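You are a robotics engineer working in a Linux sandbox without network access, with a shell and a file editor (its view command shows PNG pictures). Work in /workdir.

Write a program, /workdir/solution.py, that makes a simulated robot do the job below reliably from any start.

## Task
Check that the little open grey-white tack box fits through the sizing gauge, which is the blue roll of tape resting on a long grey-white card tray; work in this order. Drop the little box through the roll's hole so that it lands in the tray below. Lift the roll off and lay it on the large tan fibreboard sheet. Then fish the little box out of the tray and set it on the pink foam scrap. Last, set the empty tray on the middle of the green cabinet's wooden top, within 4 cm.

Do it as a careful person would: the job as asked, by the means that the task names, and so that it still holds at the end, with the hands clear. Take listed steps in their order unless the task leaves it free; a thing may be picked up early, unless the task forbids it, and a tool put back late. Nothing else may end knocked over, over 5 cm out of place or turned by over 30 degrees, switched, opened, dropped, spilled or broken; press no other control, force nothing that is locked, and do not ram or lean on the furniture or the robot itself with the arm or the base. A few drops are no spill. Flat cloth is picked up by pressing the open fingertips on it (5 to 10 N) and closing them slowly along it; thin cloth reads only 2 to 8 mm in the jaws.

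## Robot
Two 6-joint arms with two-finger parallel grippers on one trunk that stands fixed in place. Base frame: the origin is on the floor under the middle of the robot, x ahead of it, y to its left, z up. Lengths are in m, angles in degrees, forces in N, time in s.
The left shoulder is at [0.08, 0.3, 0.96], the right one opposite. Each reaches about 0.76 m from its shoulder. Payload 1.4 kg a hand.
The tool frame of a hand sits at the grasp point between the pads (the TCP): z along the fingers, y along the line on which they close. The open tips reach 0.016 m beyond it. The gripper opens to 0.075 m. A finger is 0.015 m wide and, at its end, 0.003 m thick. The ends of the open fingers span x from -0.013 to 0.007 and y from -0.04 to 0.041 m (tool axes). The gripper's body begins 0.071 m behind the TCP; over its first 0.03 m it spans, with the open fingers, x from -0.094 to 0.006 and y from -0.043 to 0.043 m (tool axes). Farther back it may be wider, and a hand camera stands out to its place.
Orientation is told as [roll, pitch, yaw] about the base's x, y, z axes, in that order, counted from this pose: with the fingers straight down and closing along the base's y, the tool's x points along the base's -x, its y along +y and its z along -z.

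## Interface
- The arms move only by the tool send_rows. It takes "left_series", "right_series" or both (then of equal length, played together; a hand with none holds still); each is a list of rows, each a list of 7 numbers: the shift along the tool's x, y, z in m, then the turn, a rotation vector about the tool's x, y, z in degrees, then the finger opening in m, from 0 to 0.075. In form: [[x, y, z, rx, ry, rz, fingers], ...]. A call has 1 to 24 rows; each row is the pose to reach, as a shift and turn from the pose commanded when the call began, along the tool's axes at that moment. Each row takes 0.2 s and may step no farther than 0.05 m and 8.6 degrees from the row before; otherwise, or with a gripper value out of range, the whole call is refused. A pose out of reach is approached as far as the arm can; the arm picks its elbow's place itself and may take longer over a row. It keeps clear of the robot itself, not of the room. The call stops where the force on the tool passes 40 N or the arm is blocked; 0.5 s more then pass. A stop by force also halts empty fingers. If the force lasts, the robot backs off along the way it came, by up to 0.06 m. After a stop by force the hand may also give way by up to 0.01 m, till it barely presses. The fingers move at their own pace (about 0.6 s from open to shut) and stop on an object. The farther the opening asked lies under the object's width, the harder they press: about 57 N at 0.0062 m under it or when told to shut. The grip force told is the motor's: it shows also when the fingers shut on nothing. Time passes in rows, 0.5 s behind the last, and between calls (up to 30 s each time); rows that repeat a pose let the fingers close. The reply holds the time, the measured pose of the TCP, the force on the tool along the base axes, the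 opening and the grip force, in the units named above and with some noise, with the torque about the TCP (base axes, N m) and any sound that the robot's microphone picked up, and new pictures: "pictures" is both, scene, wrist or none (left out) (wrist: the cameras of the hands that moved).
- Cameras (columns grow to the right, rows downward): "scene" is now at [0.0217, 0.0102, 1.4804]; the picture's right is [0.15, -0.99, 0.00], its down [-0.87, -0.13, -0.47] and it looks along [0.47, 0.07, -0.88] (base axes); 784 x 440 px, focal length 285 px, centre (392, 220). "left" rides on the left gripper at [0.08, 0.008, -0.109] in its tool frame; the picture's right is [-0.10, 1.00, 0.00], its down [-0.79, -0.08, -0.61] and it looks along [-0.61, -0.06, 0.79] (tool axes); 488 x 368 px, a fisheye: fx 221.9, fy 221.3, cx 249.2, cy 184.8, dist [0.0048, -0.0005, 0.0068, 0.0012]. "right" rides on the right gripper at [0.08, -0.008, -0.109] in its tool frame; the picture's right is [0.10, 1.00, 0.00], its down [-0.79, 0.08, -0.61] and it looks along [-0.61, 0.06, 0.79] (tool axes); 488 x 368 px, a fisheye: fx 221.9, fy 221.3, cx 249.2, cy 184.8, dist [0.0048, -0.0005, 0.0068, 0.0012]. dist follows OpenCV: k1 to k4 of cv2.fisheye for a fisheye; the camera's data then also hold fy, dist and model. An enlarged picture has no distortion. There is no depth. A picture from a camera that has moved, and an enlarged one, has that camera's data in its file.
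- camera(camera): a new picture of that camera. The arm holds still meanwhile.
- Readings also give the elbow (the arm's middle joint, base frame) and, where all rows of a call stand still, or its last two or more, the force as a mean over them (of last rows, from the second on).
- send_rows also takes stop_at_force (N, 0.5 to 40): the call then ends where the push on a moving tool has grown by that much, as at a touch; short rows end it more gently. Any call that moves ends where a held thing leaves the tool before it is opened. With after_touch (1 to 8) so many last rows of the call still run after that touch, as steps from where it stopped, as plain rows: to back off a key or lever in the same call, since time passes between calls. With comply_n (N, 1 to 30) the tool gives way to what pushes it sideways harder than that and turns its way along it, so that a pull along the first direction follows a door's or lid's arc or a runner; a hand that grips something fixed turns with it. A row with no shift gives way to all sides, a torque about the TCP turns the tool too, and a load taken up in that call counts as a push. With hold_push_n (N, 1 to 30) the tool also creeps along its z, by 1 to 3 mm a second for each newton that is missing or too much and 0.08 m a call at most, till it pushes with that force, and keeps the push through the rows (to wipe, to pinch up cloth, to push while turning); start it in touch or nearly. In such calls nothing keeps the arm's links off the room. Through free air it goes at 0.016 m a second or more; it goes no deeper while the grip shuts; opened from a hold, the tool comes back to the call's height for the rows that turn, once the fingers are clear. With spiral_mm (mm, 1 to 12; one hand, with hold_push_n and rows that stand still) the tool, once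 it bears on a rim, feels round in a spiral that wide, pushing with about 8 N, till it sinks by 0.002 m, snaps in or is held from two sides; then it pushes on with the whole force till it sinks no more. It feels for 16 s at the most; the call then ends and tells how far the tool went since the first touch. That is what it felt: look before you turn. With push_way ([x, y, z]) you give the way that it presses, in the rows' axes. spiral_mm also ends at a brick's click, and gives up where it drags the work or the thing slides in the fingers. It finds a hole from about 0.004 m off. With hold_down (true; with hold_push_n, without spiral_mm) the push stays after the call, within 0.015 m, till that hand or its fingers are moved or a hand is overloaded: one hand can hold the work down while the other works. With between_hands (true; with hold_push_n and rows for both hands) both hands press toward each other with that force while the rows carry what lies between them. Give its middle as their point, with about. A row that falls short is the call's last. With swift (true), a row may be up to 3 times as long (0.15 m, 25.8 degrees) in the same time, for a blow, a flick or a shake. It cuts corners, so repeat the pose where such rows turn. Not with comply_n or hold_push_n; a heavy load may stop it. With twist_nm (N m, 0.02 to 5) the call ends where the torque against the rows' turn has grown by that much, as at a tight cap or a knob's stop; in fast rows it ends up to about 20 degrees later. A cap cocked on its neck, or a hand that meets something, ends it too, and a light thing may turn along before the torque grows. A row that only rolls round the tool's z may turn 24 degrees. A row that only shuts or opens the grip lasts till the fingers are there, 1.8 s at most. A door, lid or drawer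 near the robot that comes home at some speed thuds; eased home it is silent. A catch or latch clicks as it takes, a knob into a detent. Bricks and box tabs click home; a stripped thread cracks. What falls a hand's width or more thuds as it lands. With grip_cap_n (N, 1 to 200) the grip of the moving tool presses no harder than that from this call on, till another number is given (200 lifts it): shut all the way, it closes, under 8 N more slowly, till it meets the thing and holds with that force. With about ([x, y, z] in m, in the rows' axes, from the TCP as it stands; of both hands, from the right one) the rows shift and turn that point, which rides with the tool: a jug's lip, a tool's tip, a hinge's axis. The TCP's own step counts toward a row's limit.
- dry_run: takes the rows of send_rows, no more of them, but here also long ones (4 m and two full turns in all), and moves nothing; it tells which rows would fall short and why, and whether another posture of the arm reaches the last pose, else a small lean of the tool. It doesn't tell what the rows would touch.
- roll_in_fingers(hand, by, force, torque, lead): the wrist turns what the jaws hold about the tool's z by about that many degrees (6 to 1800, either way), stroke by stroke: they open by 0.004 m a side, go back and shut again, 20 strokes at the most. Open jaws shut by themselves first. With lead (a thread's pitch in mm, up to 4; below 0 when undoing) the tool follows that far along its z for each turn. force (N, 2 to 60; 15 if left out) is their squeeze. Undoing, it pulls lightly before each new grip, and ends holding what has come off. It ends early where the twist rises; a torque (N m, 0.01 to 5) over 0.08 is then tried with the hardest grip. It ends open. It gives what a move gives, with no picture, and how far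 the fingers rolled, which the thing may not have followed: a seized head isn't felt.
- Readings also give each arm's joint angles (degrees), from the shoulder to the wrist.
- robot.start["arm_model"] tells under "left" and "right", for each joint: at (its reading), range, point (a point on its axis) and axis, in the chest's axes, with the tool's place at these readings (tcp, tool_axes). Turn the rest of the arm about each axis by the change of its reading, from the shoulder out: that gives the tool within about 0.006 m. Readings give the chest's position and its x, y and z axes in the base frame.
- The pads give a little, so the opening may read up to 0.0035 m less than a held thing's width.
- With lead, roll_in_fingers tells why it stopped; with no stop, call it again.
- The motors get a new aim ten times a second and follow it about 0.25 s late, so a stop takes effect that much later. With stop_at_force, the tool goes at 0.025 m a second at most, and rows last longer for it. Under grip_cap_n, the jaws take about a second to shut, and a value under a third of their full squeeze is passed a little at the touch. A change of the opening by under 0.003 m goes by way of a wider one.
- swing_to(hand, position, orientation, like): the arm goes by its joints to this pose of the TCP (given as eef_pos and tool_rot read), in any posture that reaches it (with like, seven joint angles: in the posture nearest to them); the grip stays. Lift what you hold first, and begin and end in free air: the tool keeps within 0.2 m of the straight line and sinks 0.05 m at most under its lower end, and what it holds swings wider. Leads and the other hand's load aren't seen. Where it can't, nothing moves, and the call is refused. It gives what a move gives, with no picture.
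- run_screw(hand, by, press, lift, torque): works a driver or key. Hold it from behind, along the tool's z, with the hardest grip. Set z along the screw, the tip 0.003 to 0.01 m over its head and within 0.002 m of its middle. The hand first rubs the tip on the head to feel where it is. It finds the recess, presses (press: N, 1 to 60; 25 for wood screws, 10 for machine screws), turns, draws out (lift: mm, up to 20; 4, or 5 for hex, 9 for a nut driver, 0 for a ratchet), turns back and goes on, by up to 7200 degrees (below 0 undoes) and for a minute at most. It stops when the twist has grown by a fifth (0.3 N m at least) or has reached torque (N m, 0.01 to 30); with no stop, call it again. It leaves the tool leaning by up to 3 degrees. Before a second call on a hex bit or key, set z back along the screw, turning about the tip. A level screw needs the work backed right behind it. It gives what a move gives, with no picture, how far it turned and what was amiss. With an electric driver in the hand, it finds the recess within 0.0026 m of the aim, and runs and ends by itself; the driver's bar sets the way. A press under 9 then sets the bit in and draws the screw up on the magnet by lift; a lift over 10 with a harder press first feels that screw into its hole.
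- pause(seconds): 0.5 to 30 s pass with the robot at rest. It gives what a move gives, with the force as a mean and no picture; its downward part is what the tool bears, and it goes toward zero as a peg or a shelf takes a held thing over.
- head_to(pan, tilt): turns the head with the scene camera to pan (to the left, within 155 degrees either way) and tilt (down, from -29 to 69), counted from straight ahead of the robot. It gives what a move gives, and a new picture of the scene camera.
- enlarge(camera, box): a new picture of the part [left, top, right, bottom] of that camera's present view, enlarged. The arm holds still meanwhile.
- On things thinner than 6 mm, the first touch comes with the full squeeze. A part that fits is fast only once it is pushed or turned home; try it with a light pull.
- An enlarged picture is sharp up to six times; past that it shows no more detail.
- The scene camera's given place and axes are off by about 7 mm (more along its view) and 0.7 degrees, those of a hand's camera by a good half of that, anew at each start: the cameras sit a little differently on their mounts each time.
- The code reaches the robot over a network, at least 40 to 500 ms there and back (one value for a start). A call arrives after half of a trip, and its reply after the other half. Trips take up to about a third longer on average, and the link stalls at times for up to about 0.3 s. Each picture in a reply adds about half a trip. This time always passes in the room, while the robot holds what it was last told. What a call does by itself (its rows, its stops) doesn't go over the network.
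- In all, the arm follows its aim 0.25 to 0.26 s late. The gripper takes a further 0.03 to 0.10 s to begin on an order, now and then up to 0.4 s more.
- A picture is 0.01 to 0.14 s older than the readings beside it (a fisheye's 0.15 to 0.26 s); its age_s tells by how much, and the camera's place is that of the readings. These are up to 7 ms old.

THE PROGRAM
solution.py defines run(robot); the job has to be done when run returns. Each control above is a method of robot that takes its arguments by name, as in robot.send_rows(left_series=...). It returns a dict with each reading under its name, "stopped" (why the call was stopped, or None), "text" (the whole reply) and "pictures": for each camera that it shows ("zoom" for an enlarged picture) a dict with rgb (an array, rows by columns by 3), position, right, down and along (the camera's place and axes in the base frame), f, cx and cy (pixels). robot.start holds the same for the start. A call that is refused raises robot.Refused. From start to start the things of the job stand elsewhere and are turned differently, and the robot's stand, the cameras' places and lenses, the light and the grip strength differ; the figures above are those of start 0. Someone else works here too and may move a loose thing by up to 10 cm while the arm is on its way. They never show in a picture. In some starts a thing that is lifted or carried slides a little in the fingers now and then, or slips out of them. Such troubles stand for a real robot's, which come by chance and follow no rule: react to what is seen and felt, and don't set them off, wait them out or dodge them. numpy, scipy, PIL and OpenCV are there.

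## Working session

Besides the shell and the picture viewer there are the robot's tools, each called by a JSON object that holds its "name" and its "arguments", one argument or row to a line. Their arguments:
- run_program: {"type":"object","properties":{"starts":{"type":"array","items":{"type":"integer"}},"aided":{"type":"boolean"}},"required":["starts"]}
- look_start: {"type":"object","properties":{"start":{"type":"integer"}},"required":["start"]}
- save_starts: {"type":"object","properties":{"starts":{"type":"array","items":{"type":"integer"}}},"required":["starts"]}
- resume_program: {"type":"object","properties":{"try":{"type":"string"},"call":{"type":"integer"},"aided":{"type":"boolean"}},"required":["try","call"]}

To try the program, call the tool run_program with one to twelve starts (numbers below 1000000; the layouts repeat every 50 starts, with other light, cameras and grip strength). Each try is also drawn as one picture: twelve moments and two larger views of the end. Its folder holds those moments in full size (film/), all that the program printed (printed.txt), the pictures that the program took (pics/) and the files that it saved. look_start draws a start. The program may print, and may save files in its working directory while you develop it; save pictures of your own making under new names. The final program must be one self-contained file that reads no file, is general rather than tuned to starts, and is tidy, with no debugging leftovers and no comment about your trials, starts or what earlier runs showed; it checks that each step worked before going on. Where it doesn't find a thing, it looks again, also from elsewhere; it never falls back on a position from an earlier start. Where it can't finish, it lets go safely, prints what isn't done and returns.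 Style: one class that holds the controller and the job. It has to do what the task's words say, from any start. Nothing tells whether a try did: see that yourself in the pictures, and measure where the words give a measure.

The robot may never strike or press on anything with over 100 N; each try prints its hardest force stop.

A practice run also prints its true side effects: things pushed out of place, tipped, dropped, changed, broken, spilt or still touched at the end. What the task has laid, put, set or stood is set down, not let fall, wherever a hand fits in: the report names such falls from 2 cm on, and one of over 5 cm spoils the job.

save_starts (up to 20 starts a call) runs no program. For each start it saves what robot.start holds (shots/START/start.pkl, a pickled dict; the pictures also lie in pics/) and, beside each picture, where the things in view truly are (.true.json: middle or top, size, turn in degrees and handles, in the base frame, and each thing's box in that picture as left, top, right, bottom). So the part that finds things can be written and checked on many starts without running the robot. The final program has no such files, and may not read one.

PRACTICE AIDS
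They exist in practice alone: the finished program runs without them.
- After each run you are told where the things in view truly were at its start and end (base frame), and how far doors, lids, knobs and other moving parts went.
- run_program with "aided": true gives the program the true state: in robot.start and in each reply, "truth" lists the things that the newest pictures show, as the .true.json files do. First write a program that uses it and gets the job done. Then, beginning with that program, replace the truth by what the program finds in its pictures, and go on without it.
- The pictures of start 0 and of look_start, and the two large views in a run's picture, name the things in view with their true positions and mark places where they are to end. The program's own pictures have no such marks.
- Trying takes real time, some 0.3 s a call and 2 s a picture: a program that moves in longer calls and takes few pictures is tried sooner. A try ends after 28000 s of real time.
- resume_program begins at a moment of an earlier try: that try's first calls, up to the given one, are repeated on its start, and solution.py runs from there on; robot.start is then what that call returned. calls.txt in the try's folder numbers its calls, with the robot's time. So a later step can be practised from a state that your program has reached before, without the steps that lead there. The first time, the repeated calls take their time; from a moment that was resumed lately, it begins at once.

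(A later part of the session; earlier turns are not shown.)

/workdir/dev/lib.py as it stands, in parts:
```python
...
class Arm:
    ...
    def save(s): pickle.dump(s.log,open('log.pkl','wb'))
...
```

{"name": "run_program", "arguments": {
  "starts": [40,41,42,43,44,45,46,47,48,49],
  "aided": false
}}

```text
start 40: the program ran to its end; ended at 232 s after 182 calls; force stops 0; side effects: none; picture: runs/024_start40/film.png
truly, at the start (base frame, m): small tack box middle [0.391, -0.056, 0.878], turned 159.0 degrees; white card tray middle [0.541, -0.025, 0.885], turned -135.0 degrees; masking tape middle [0.541, -0.025, 0.912], turned -135.0 degrees; tan fibreboard sheet middle [0.42, 0.127, 0.871], turned 132.0 degrees; pink foam offcut middle [0.624, -0.247, 0.871], turned -153.0 degrees; green cabinet worktop top [0.642, 0.076, 0.87], turned -45.0 degrees; top green cabinet drawer middle [0.595, 0.03, 0.744], slid to 0.0 (shut 0.0, open 0.445); second green cabinet drawer middle [0.595, 0.03, 0.609], slid to 0.0 (shut 0.0, open 0.445)
truly, at the end (base frame, m): small tack box middle [0.614, -0.251, 0.88], turned -149.0 degrees; white card tray middle [0.652, 0.088, 0.885], turned -158.0 degrees; masking tape middle [0.434, 0.129, 0.884], turned -131.0 degrees; tan fibreboard sheet middle [0.42, 0.127, 0.871], turned 132.0 degrees; pink foam offcut middle [0.624, -0.247, 0.871], turned -153.0 degrees; green cabinet worktop top [0.642, 0.076, 0.87], turned -45.0 degrees
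truly, parts that move: top green cabinet drawer slides from 0 (shut) to 445 (open) mm: 0 at the start, 0 to 0 on the way, 0 at the end; second green cabinet drawer slides from 0 (shut) to 445 (open) mm: 0 at the start, 0 to 0 on the way, 0 at the end; third green cabinet drawer slides from 0 (shut) to 445 (open) mm: 0 at the start, 0 to 0 on the way, 0 at the end
Done: the box passed the gauge, and roll, box and tray are in their places.

start 41: the program ran to its end; ended at 226 s after 179 calls; force stops 0; side effects: none; picture: runs/024_start41/film.png
truly, at the start (base frame, m): small tack box middle [0.495, 0.055, 0.878], turned -111.0 degrees; white card tray middle [0.65, -0.145, 0.885], turned -180.0 degrees; masking tape middle [0.65, -0.145, 0.912], turned 180.0 degrees; tan fibreboard sheet middle [0.679, 0.021, 0.871], turned 2.0 degrees; pink foam offcut middle [0.55, -0.435, 0.871], turned -36.0 degrees; green cabinet worktop top [0.758, -0.2, 0.87], turned -90.0 degrees; top green cabinet drawer middle [0.692, -0.2, 0.744], slid to 0.0 (shut 0.0, open 0.445); second green cabinet drawer middle [0.692, -0.2, 0.609], slid to 0.0 (shut 0.0, open 0.445)
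truly, at the end (base frame, m): small tack box middle [0.564, -0.433, 0.88], turned 170.0 degrees; white card tray middle [0.755, -0.194, 0.885], turned 167.0 degrees; masking tape middle [0.653, 0.0, 0.884], turned -152.0 degrees; tan fibreboard sheet middle [0.68, 0.022, 0.871], turned 2.0 degrees; pink foam offcut middle [0.55, -0.435, 0.871], turned -36.0 degrees; green cabinet worktop top [0.758, -0.2, 0.87], turned -90.0 degrees
truly, parts that move: top green cabinet drawer slides from 0 (shut) to 445 (open) mm: 0 at the start, 0 to 0 on the way, 0 at the end; second green cabinet drawer slides from 0 (shut) to 445 (open) mm: 0 at the start, 0 to 0 on the way, 0 at the end; third green cabinet drawer slides from 0 (shut) to 445 (open) mm: 0 at the start, 0 to 0 on the way, 0 at the end
Done: the box passed the gauge, and roll, box and tray are in their places.

start 42: the program ran to its end; ended at 212 s after 184 calls; force stops 0; side effects: none; picture: runs/024_start42/film.png
truly, at the start (base frame, m): small tack box middle [0.486, 0.018, 0.878], turned 169.0 degrees; white card tray middle [0.552, -0.057, 0.885], turned -135.0 degrees; masking tape middle [0.552, -0.057, 0.912], turned -135.0 degrees; tan fibreboard sheet middle [0.325, 0.076, 0.871], turned 56.0 degrees; pink foam offcut middle [0.704, -0.209, 0.871], turned -170.0 degrees; green cabinet worktop top [0.607, 0.041, 0.87], turned -45.0 degrees; top green cabinet drawer middle [0.56, -0.006, 0.744], slid to 0.0 (shut 0.0, open 0.445); second green cabinet drawer middle [0.56, -0.006, 0.609], slid to 0.0 (shut 0.0, open 0.445)
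truly, at the end (base frame, m): small tack box middle [0.697, -0.214, 0.88], turned -159.0 degrees; white card tray middle [0.613, 0.037, 0.885], turned -120.0 degrees; masking tape middle [0.329, 0.063, 0.884], turned -82.0 degrees; tan fibreboard sheet middle [0.325, 0.076, 0.871], turned 56.0 degrees; pink foam offcut middle [0.704, -0.209, 0.871], turned -170.0 degrees; green cabinet worktop top [0.607, 0.041, 0.87], turned -45.0 degrees
truly, parts that move: top green cabinet drawer slides from 0 (shut) to 445 (open) mm: 0 at the start, 0 to 0 on the way, 0 at the end; second green cabinet drawer slides from 0 (shut) to 445 (open) mm: 0 at the start, 0 to 0 on the way, 0 at the end; third green cabinet drawer slides from 0 (shut) to 445 (open) mm: 0 at the start, 0 to 0 on the way, 0 at the end
Done: the box passed the gauge, and roll, box and tray are in their places.

start 43: the program ran to its end; ended at 187 s after 176 calls; force stops 0; side effects: none; picture: runs/024_start43/film.png
truly, at the start (base frame, m): small tack box middle [0.334, -0.076, 0.878], turned 123.0 degrees; white card tray middle [0.508, -0.128, 0.885], turned -135.0 degrees; masking tape middle [0.508, -0.128, 0.912], turned -135.0 degrees; tan fibreboard sheet middle [0.432, 0.098, 0.871], turned 64.0 degrees; pink foam offcut middle [0.694, -0.279, 0.871], turned -1.0 degrees; green cabinet worktop top [0.607, -0.03, 0.87], turned -45.0 degrees; top green cabinet drawer middle [0.56, -0.076, 0.744], slid to 0.0 (shut 0.0, open 0.445); second green cabinet drawer middle [0.56, -0.076, 0.609], slid to 0.0 (shut 0.0, open 0.445); packet of tacks middle [0.791, -0.128, 0.873], turned -135.0 degrees
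truly, at the end (base frame, m): small tack box middle [0.699, -0.269, 0.88], turned 118.0 degrees; white card tray middle [0.608, -0.026, 0.885], turned -110.0 degrees; masking tape middle [0.439, 0.085, 0.884], turned -92.0 degrees; tan fibreboard sheet middle [0.432, 0.098, 0.871], turned 64.0 degrees; pink foam offcut middle [0.699, -0.279, 0.871], turned -1.0 degrees; green cabinet worktop top [0.607, -0.03, 0.87], turned -45.0 degrees; top green cabinet drawer middle [0.56, -0.076, 0.744], slid to 0.0 (shut 0.0, open 0.445)
truly, parts that move: top green cabinet drawer slides from 0 (shut) to 445 (open) mm: 0 at the start, 0 to 0 on the way, 0 at the end; second green cabinet drawer slides from 0 (shut) to 445 (open) mm: 0 at the start, 0 to 0 on the way, 0 at the end; third green cabinet drawer slides from 0 (shut) to 445 (open) mm: 0 at the start, 0 to 0 on the way, 0 at the end
Done: the box passed the gauge, and roll, box and tray are in their places.

start 44: the program ran to its end; ended at 200 s after 183 calls; force stops 0; side effects: none; picture: runs/024_start44/film.png
truly, at the start (base frame, m): small tack box middle [0.402, 0.053, 0.878], turned -28.0 degrees; white card tray middle [0.619, -0.017, 0.885], turned -135.0 degrees; masking tape middle [0.619, -0.017, 0.912], turned -135.0 degrees; tan fibreboard sheet middle [0.535, 0.162, 0.871], turned 109.0 degrees; pink foam offcut middle [0.548, -0.182, 0.871], turned -122.0 degrees; green cabinet worktop top [0.677, 0.041, 0.87], turned -45.0 degrees; top green cabinet drawer middle [0.631, -0.006, 0.744], slid to 0.0 (shut 0.0, open 0.445)
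truly, at the end (base frame, m): small tack box middle [0.552, -0.185, 0.88], turned 79.0 degrees; white card tray middle [0.678, 0.04, 0.885], turned -131.0 degrees; masking tape middle [0.549, 0.159, 0.884], turned 180.0 degrees; tan fibreboard sheet middle [0.535, 0.159, 0.871], turned 109.0 degrees; pink foam offcut middle [0.548, -0.183, 0.871], turned -122.0 degrees; green cabinet worktop top [0.677, 0.041, 0.87], turned -45.0 degrees
truly, parts that move: top green cabinet drawer slides from 0 (shut) to 445 (open) mm: 0 at the start, 0 to 0 on the way, 0 at the end; second green cabinet drawer slides from 0 (shut) to 445 (open) mm: 0 at the start, 0 to 0 on the way, 0 at the end; third green cabinet drawer slides from 0 (shut) to 445 (open) mm: 0 at the start, 0 to 0 on the way, 0 at the end
Done: the box passed the gauge, and roll, box and tray are in their places.

start 45: the program ran to its end; ended at 191 s after 169 calls; force stops 0; side effects: none; picture: runs/024_start45/film.png
truly, at the start (base frame, m): small tack box middle [0.397, -0.131, 0.878], turned -37.0 degrees; white card tray middle [0.499, -0.066, 0.885], turned -135.0 degrees; masking tape middle [0.499, -0.066, 0.912], turned -135.0 degrees; tan fibreboard sheet middle [0.419, 0.154, 0.871], turned -34.0 degrees; pink foam offcut middle [0.652, -0.235, 0.871], turned 152.0 degrees; green cabinet worktop top [0.607, 0.041, 0.87], turned -45.0 degrees; top green cabinet drawer middle [0.56, -0.006, 0.744], slid to 0.0 (shut 0.0, open 0.445); second green cabinet drawer middle [0.56, -0.006, 0.609], slid to 0.0 (shut 0.0, open 0.445); packet of tacks middle [0.782, -0.067, 0.873], turned -135.0 degrees
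truly, at the end (base frame, m): small tack box middle [0.644, -0.238, 0.88], turned 110.0 degrees; white card tray middle [0.608, 0.04, 0.885], turned -170.0 degrees; masking tape middle [0.407, 0.145, 0.884], turned -111.0 degrees; tan fibreboard sheet middle [0.419, 0.154, 0.871], turned -34.0 degrees; pink foam offcut middle [0.653, -0.235, 0.871], turned 152.0 degrees; green cabinet worktop top [0.607, 0.041, 0.87], turned -45.0 degrees
truly, parts that move: top green cabinet drawer slides from 0 (shut) to 445 (open) mm: 0 at the start, 0 to 0 on the way, 0 at the end; second green cabinet drawer slides from 0 (shut) to 445 (open) mm: 0 at the start, 0 to 0 on the way, 0 at the end; third green cabinet drawer slides from 0 (shut) to 445 (open) mm: 0 at the start, 0 to 0 on the way, 0 at the end
Done: the box passed the gauge, and roll, box and tray are in their places.

start 46: the program ran to its end; ended at 202 s after 185 calls; force stops 0; side effects: none; picture: runs/024_start46/film.png
truly, at the start (base frame, m): small tack box middle [0.288, -0.086, 0.878], turned 151.0 degrees; white card tray middle [0.508, -0.129, 0.885], turned -135.0 degrees; masking tape middle [0.508, -0.129, 0.912], turned -135.0 degrees; tan fibreboard sheet middle [0.41, 0.065, 0.871], turned -1.0 degrees; pink foam offcut middle [0.643, -0.273, 0.871], turned -146.0 degrees; green cabinet worktop top [0.607, -0.03, 0.87], turned -45.0 degrees; top green cabinet drawer middle [0.56, -0.076, 0.744], slid to 0.0 (shut 0.0, open 0.445); second green cabinet drawer middle [0.56, -0.076, 0.609], slid to 0.0 (shut 0.0, open 0.445); packet of tacks middle [0.79, -0.129, 0.873], turned -135.0 degrees
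truly, at the end (base frame, m): small tack box middle [0.641, -0.28, 0.88], turned -90.0 degrees; white card tray middle [0.609, -0.028, 0.885], turned -121.0 degrees; masking tape middle [0.399, 0.053, 0.884], turned -141.0 degrees; tan fibreboard sheet middle [0.41, 0.065, 0.871], turned -1.0 degrees; pink foam offcut middle [0.644, -0.273, 0.871], turned -146.0 degrees; green cabinet worktop top [0.607, -0.03, 0.87], turned -45.0 degrees; top green cabinet drawer middle [0.56, -0.076, 0.744], slid to 0.0 (shut 0.0, open 0.445)
truly, parts that move: top green cabinet drawer slides from 0 (shut) to 445 (open) mm: 0 at the start, 0 to 0 on the way, 0 at the end; second green cabinet drawer slides from 0 (shut) to 445 (open) mm: 0 at the start, 0 to 0 on the way, 0 at the end; third green cabinet drawer slides from 0 (shut) to 445 (open) mm: 0 at the start, 0 to 0 on the way, 0 at the end
Done: the box passed the gauge, and roll, box and tray are in their places.

start 47: the program ran to its end; ended at 266 s after 192 calls; force stops 0; side effects: none; picture: runs/024_start47/film.png
truly, at the start (base frame, m): small tack box middle [0.389, -0.115, 0.878], turned -85.0 degrees; white card tray middle [0.494, 0.001, 0.885], turned -135.0 degrees; masking tape middle [0.494, 0.001, 0.912], turned -135.0 degrees; tan fibreboard sheet middle [0.488, 0.212, 0.871], turned -127.0 degrees; pink foam offcut middle [0.617, -0.153, 0.871], turned 131.0 degrees; green cabinet worktop top [0.607, 0.041, 0.87], turned -45.0 degrees; top green cabinet drawer middle [0.56, -0.006, 0.744], slid to 0.0 (shut 0.0, open 0.445); second green cabinet drawer middle [0.56, -0.006, 0.609], slid to 0.0 (shut 0.0, open 0.445)
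truly, at the end (base frame, m): small tack box middle [0.609, -0.153, 0.88], turned 180.0 degrees; white card tray middle [0.609, 0.037, 0.885], turned 180.0 degrees; masking tape middle [0.485, 0.226, 0.884], turned 143.0 degrees; tan fibreboard sheet middle [0.488, 0.212, 0.871], turned -127.0 degrees; pink foam offcut middle [0.619, -0.152, 0.871], turned 130.0 degrees; green cabinet worktop top [0.607, 0.041, 0.87], turned -45.0 degrees
truly, parts that move: top green cabinet drawer slides from 0 (shut) to 445 (open) mm: 0 at the start, 0 to 0 on the way, 0 at the end; second green cabinet drawer slides from 0 (shut) to 445 (open) mm: 0 at the start, 0 to 0 on the way, 0 at the end; third green cabinet drawer slides from 0 (shut) to 445 (open) mm: 0 at the start, 0 to 0 on the way, 0 at the end
Done: the box passed the gauge, and roll, box and tray are in their places.

start 48: the program ran to its end; ended at 237 s after 193 calls; force stops 0; side effects: none; picture: runs/024_start48/film.png
truly, at the start (base frame, m): small tack box middle [0.503, -0.195, 0.878], turned 33.0 degrees; white card tray middle [0.586, -0.091, 0.885], turned -135.0 degrees; masking tape middle [0.586, -0.091, 0.912], turned -135.0 degrees; tan fibreboard sheet middle [0.39, 0.055, 0.871], turned -48.0 degrees; pink foam offcut middle [0.68, -0.18, 0.871], turned -105.0 degrees; green cabinet worktop top [0.642, 0.006, 0.87], turned -45.0 degrees; top green cabinet drawer middle [0.595, -0.041, 0.744], slid to 0.0 (shut 0.0, open 0.445); second green cabinet drawer middle [0.595, -0.041, 0.609], slid to 0.0 (shut 0.0, open 0.445)
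truly, at the end (base frame, m): small tack box middle [0.686, -0.182, 0.88], turned 99.0 degrees; white card tray middle [0.65, 0.004, 0.885], turned -130.0 degrees; masking tape middle [0.375, 0.053, 0.884], turned -105.0 degrees; tan fibreboard sheet middle [0.39, 0.055, 0.871], turned -48.0 degrees; pink foam offcut middle [0.68, -0.18, 0.871], turned -105.0 degrees; green cabinet worktop top [0.642, 0.006, 0.87], turned -45.0 degrees
truly, parts that move: top green cabinet drawer slides from 0 (shut) to 445 (open) mm: 0 at the start, 0 to 0 on the way, 0 at the end; second green cabinet drawer slides from 0 (shut) to 445 (open) mm: 0 at the start, 0 to 0 on the way, 0 at the end; third green cabinet drawer slides from 0 (shut) to 445 (open) mm: 0 at the start, 0 to 0 on the way, 0 at the end
Done: the box passed the gauge, and roll, box and tray are in their places.

start 49: the program ran to its end; ended at 249 s after 169 calls; force stops 0; side effects: none; picture: runs/024_start49/film.png
truly, at the start (base frame, m): small tack box middle [0.338, -0.075, 0.878], turned -146.0 degrees; white card tray middle [0.496, -0.072, 0.885], turned -135.0 degrees; masking tape middle [0.496, -0.072, 0.912], turned -135.0 degrees; tan fibreboard sheet middle [0.423, 0.094, 0.871], turned -126.0 degrees; pink foam offcut middle [0.602, -0.264, 0.871], turned 46.0 degrees; green cabinet worktop top [0.607, -0.03, 0.87], turned -45.0 degrees; top green cabinet drawer middle [0.56, -0.076, 0.744], slid to 0.0 (shut 0.0, open 0.445); second green cabinet drawer middle [0.56, -0.076, 0.609], slid to 0.0 (shut 0.0, open 0.445); packet of tacks middle [0.779, -0.072, 0.873], turned -135.0 degrees
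truly, at the end (base frame, m): small tack box middle [0.604, -0.259, 0.88], turned -90.0 degrees; white card tray middle [0.608, -0.027, 0.885], turned -130.0 degrees; masking tape middle [0.416, 0.105, 0.884], turned -115.0 degrees; tan fibreboard sheet middle [0.423, 0.094, 0.871], turned -126.0 degrees; pink foam offcut middle [0.602, -0.265, 0.871], turned 46.0 degrees; green cabinet worktop top [0.607, -0.03, 0.87], turned -45.0 degrees; top green cabinet drawer middle [0.56, -0.076, 0.744], slid to 0.0 (shut 0.0, open 0.445)
truly, parts that move: top green cabinet drawer slides from 0 (shut) to 445 (open) mm: 0 at the start, 0 to 0 on the way, 0 at the end; second green cabinet drawer slides from 0 (shut) to 445 (open) mm: 0 at the start, 0 to 0 on the way, 0 at the end; third green cabinet drawer slides from 0 (shut) to 445 (open) mm: 0 at the start, 0 to 0 on the way, 0 at the end
Done: the box passed the gauge, and roll, box and tray are in their places.
```

```bash
cd /workdir; ls runs/024_start40 runs/024_start40/film; ls runs/024_start40/pics | grep png | tr '\n' ' '; echo; head -c 2500 runs/024_start40/calls.txt
```

```text
runs/024_start40:
calls.txt
film
film.png
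pics
printed.txt
solution.py

runs/024_start40/film:
00_0s.png
01_15s.png
02_31s.png
03_49s.png
04_65s.png
05_81s.png
06_98s.png
07_121s.png
08_144s.png
09_170s.png
10_199s.png
11_232s.png
000_left.png 000_right.png 000_scene.png 011_scene.png 012_zoom.png 013_zoom.png 014_zoom.png 015_zoom.png 019_zoom.png 020_zoom.png 024_zoom.png 037_zoom.png 041_zoom.png 042_zoom.png 045_zoom.png 047_zoom.png 060_zoom.png 061_zoom.png 063_zoom.png 067_zoom.png 070_zoom.png 084_zoom.png 087_zoom.png 088_right.png 109_zoom.png 110_zoom.png 111_zoom.png 115_zoom.png 118_zoom.png 136_zoom.png 139_zoom.png 140_zoom.png 160_zoom.png 161_zoom.png 162_zoom.png 163_zoom.png 167_zoom.png 168_zoom.png 171_zoom.png 188_zoom.png 191_zoom.png 210_zoom.png 211_zoom.png 212_zoom.png 213_zoom.png 
1 1.9 s send_rows
2 3.1 s pause
3 5.2 s send_rows
4 6.5 s pause
5 8.4 s send_rows
6 9.7 s pause
7 11.9 s send_rows
8 13.2 s pause
9 14.6 s head_to
10 15.1 s enlarge
11 15.5 s enlarge
12 15.9 s enlarge
13 16.5 s enlarge
14 19.7 s send_rows
15 20.9 s pause
16 21.2 s enlarge
17 21.6 s enlarge
18 23.5 s send_rows
19 24.8 s pause
20 25.0 s enlarge
21 26.2 s send_rows
22 27.5 s pause
23 28.4 s send_rows
24 29.7 s pause
25 31.1 s send_rows
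26 32.4 s pause
27 35.0 s send_rows
28 36.3 s pause
29 37.5 s send_rows
30 38.7 s pause
31 39.0 s enlarge
32 43.4 s send_rows
33 44.8 s pause
34 45.0 s enlarge
35 45.6 s enlarge
36 47.0 s send_rows
37 48.3 s pause
38 48.5 s enlarge
39 49.1 s enlarge
40 50.3 s send_rows
41 51.5 s pause
42 53.5 s send_rows
43 54.9 s pause
44 56.1 s send_rows
45 57.3 s pause
46 58.9 s send_rows
47 60.1 s pause
48 63.3 s send_rows
49 64.6 s pause
50 64.9 s enlarge
51 65.3 s enlarge
52 65.7 s enlarge
53 69.1 s send_rows
54 70.4 s pause
55 70.6 s enlarge
56 72.3 s send_rows
57 73.5 s pause
58 73.8 s enlarge
59 75.0 s send_rows
60 76.2 s pause
61 77.2 s send_rows
62 78.5 s pause
63 80.2 s send_rows
64 81.5 s pause
65 83.4 s send_rows
66 84.7 s pause
67 86.0 s send_rows
68 87.3 s pause
69 87.5 s enlarge
70 90.7 s send_rows
71 91.9 s pause
72 92.2 s enlarge
73 92.6 s camera
74 94.2 s send_rows
75 95.4 s pause
76 96.4 s send_rows
77 97.7 s pause
78 99.0 s send_rows
79 100.3 s pause
80 101.2 s send_rows
81 102.5 s pause
82 103.7 s send_rows
83 104.9 s pause
84 106.3 s send_rows
85 107.5 s pause
86 108.9 s send_rows
87 110.2 s pause
88 113.5 s send_rows
89 114.8 s pause
90 115.1 s enlarge
91 115.5 s enlarge
92 115.9 s enlarge
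93 121.1 s send_rows
94 122.4 s pause
95 122.7 s enlarge
96 124.3 s send_rows
97 125.5 s pause
98 125.9 s enlarge
99 127.2 s send_rows
100 128.4 s pause
101 129.4 s send_rows
102 130.7 s pause
103 131.6 s send_rows
104 132.9 s pause
105 134.8 s send_rows
106 136.0 s pause
107 137.0 s send_rows
108 138.2 s pause
109 139.8 s send_rows
110 141.1 s pause
111 142.5 s send_rows
112 143.7 s pause
113 144.0 s enlarge
114 147.7 s send_rows
115 149.0 s pause
116 149.3 s enlarge
117 149.8 s enlarge
118 151.2 s send_rows
119 152.5 s pause
120 153.5 s send_rows
121 154.8 s pause
122 156.0 s send_rows
123 157.3 s pause
124 158.2 s send_rows
125 159.5 s pause
126 161.0 s send_rows
127 162.3 s pause
128 163.7 s send_rows
129 165.0 s pause
130 166.3 s send_rows
131 167.6 s pause
132 170.4 s send_rows
133 171.7 s pause
134 171.9 s enlarge
135 172.3 s e
```

View /workdir/runs/024_start40/film.png

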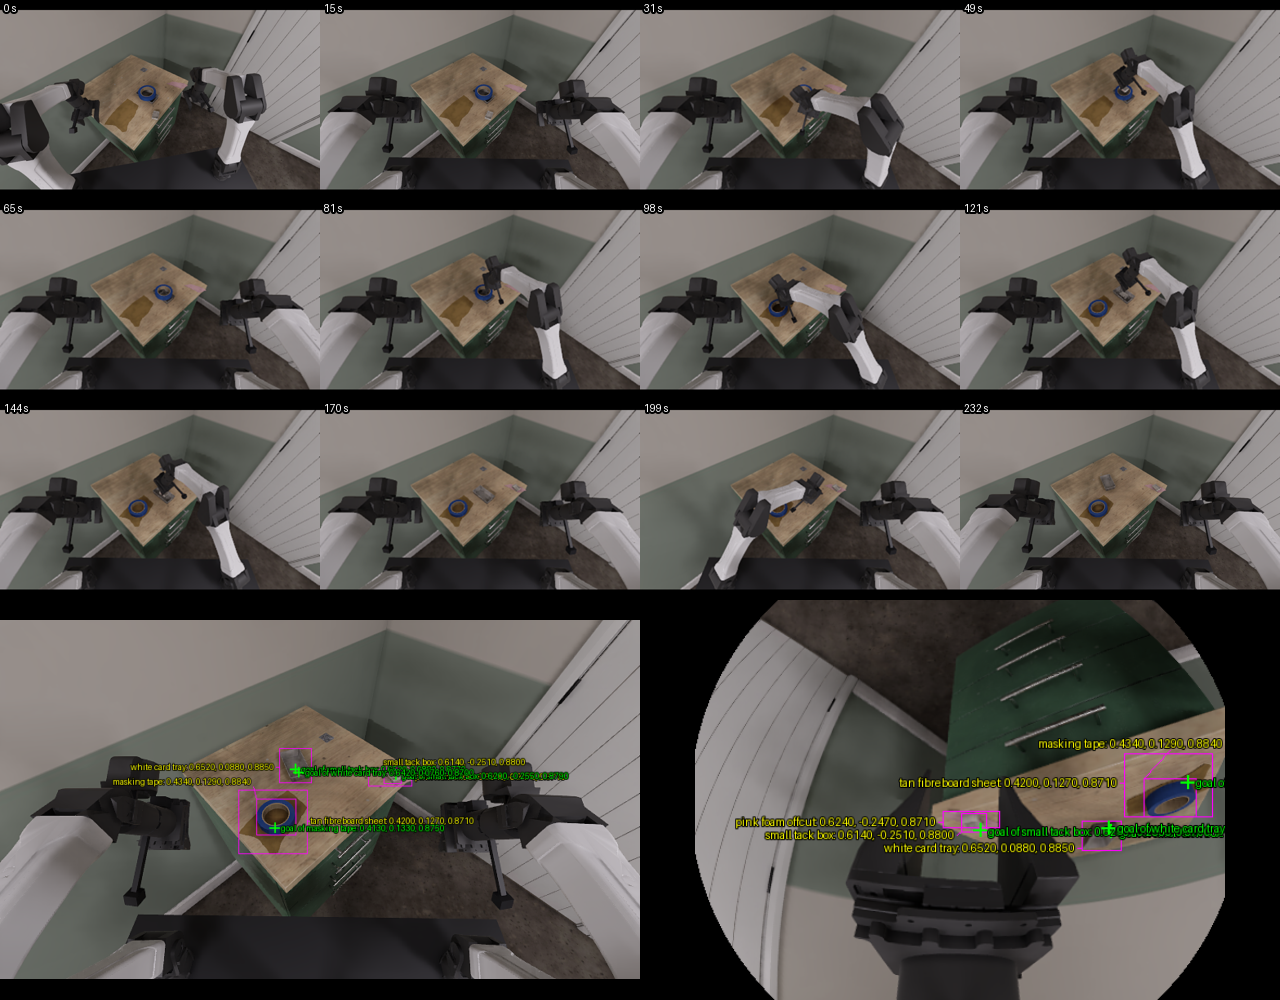

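```bash
cd /workdir; cat > dev/sheet.py <<'EOF'
import sys,glob,os
from PIL import Image, ImageDraw
def tiles(d):
    fs=sorted(f for f in glob.glob(d+'/pics/*.png') if not os.path.basename(f).startswith('000') and 'scene' not in f)
    return fs
def sheet(ds,out,W=160,cols=12):
    rows=[]
    for d in ds:
        fs=tiles(d)
        n=(len(fs)+cols-1)//cols
        im=Image.new('RGB',(W*cols,W*n+6))
        for i,f in enumerate(fs):
            t=Image.open(f).convert('RGB'); t.thumbnail((W,W)) if max(t.size)>W else None
            im.paste(t,((i%cols)*W,(i//cols)*W))
            ImageDraw.Draw(im).text(((i%cols)*W+2,(i//cols)*W+2),d[-2:]+':'+os.path.basename(f)[:3],fill=(255,255,0))
        rows.append(im)
    im=Image.new('RGB',(W*cols,sum(r.size[1] for r in rows)),(255,255,255)); y=0
    for r in rows: im.paste(r,(0,y)); y+=r.size[1]
    im.save(out)
for k in range(5):
    sheet([f'runs/024_start{40+2*k}',f'runs/024_start{41+2*k}'],f'dev/final{k}.png',W=160,cols=11)
EOF
python dev/sheet.py; for s in 40 41 42 43 44 45 46 47 48 49; do echo $s $(ls runs/024_start$s/pics/*.png | wc -l); done
```

```text
40 45
41 47
42 44
43 42
44 45
45 42
46 48
47 49
48 49
49 42
```

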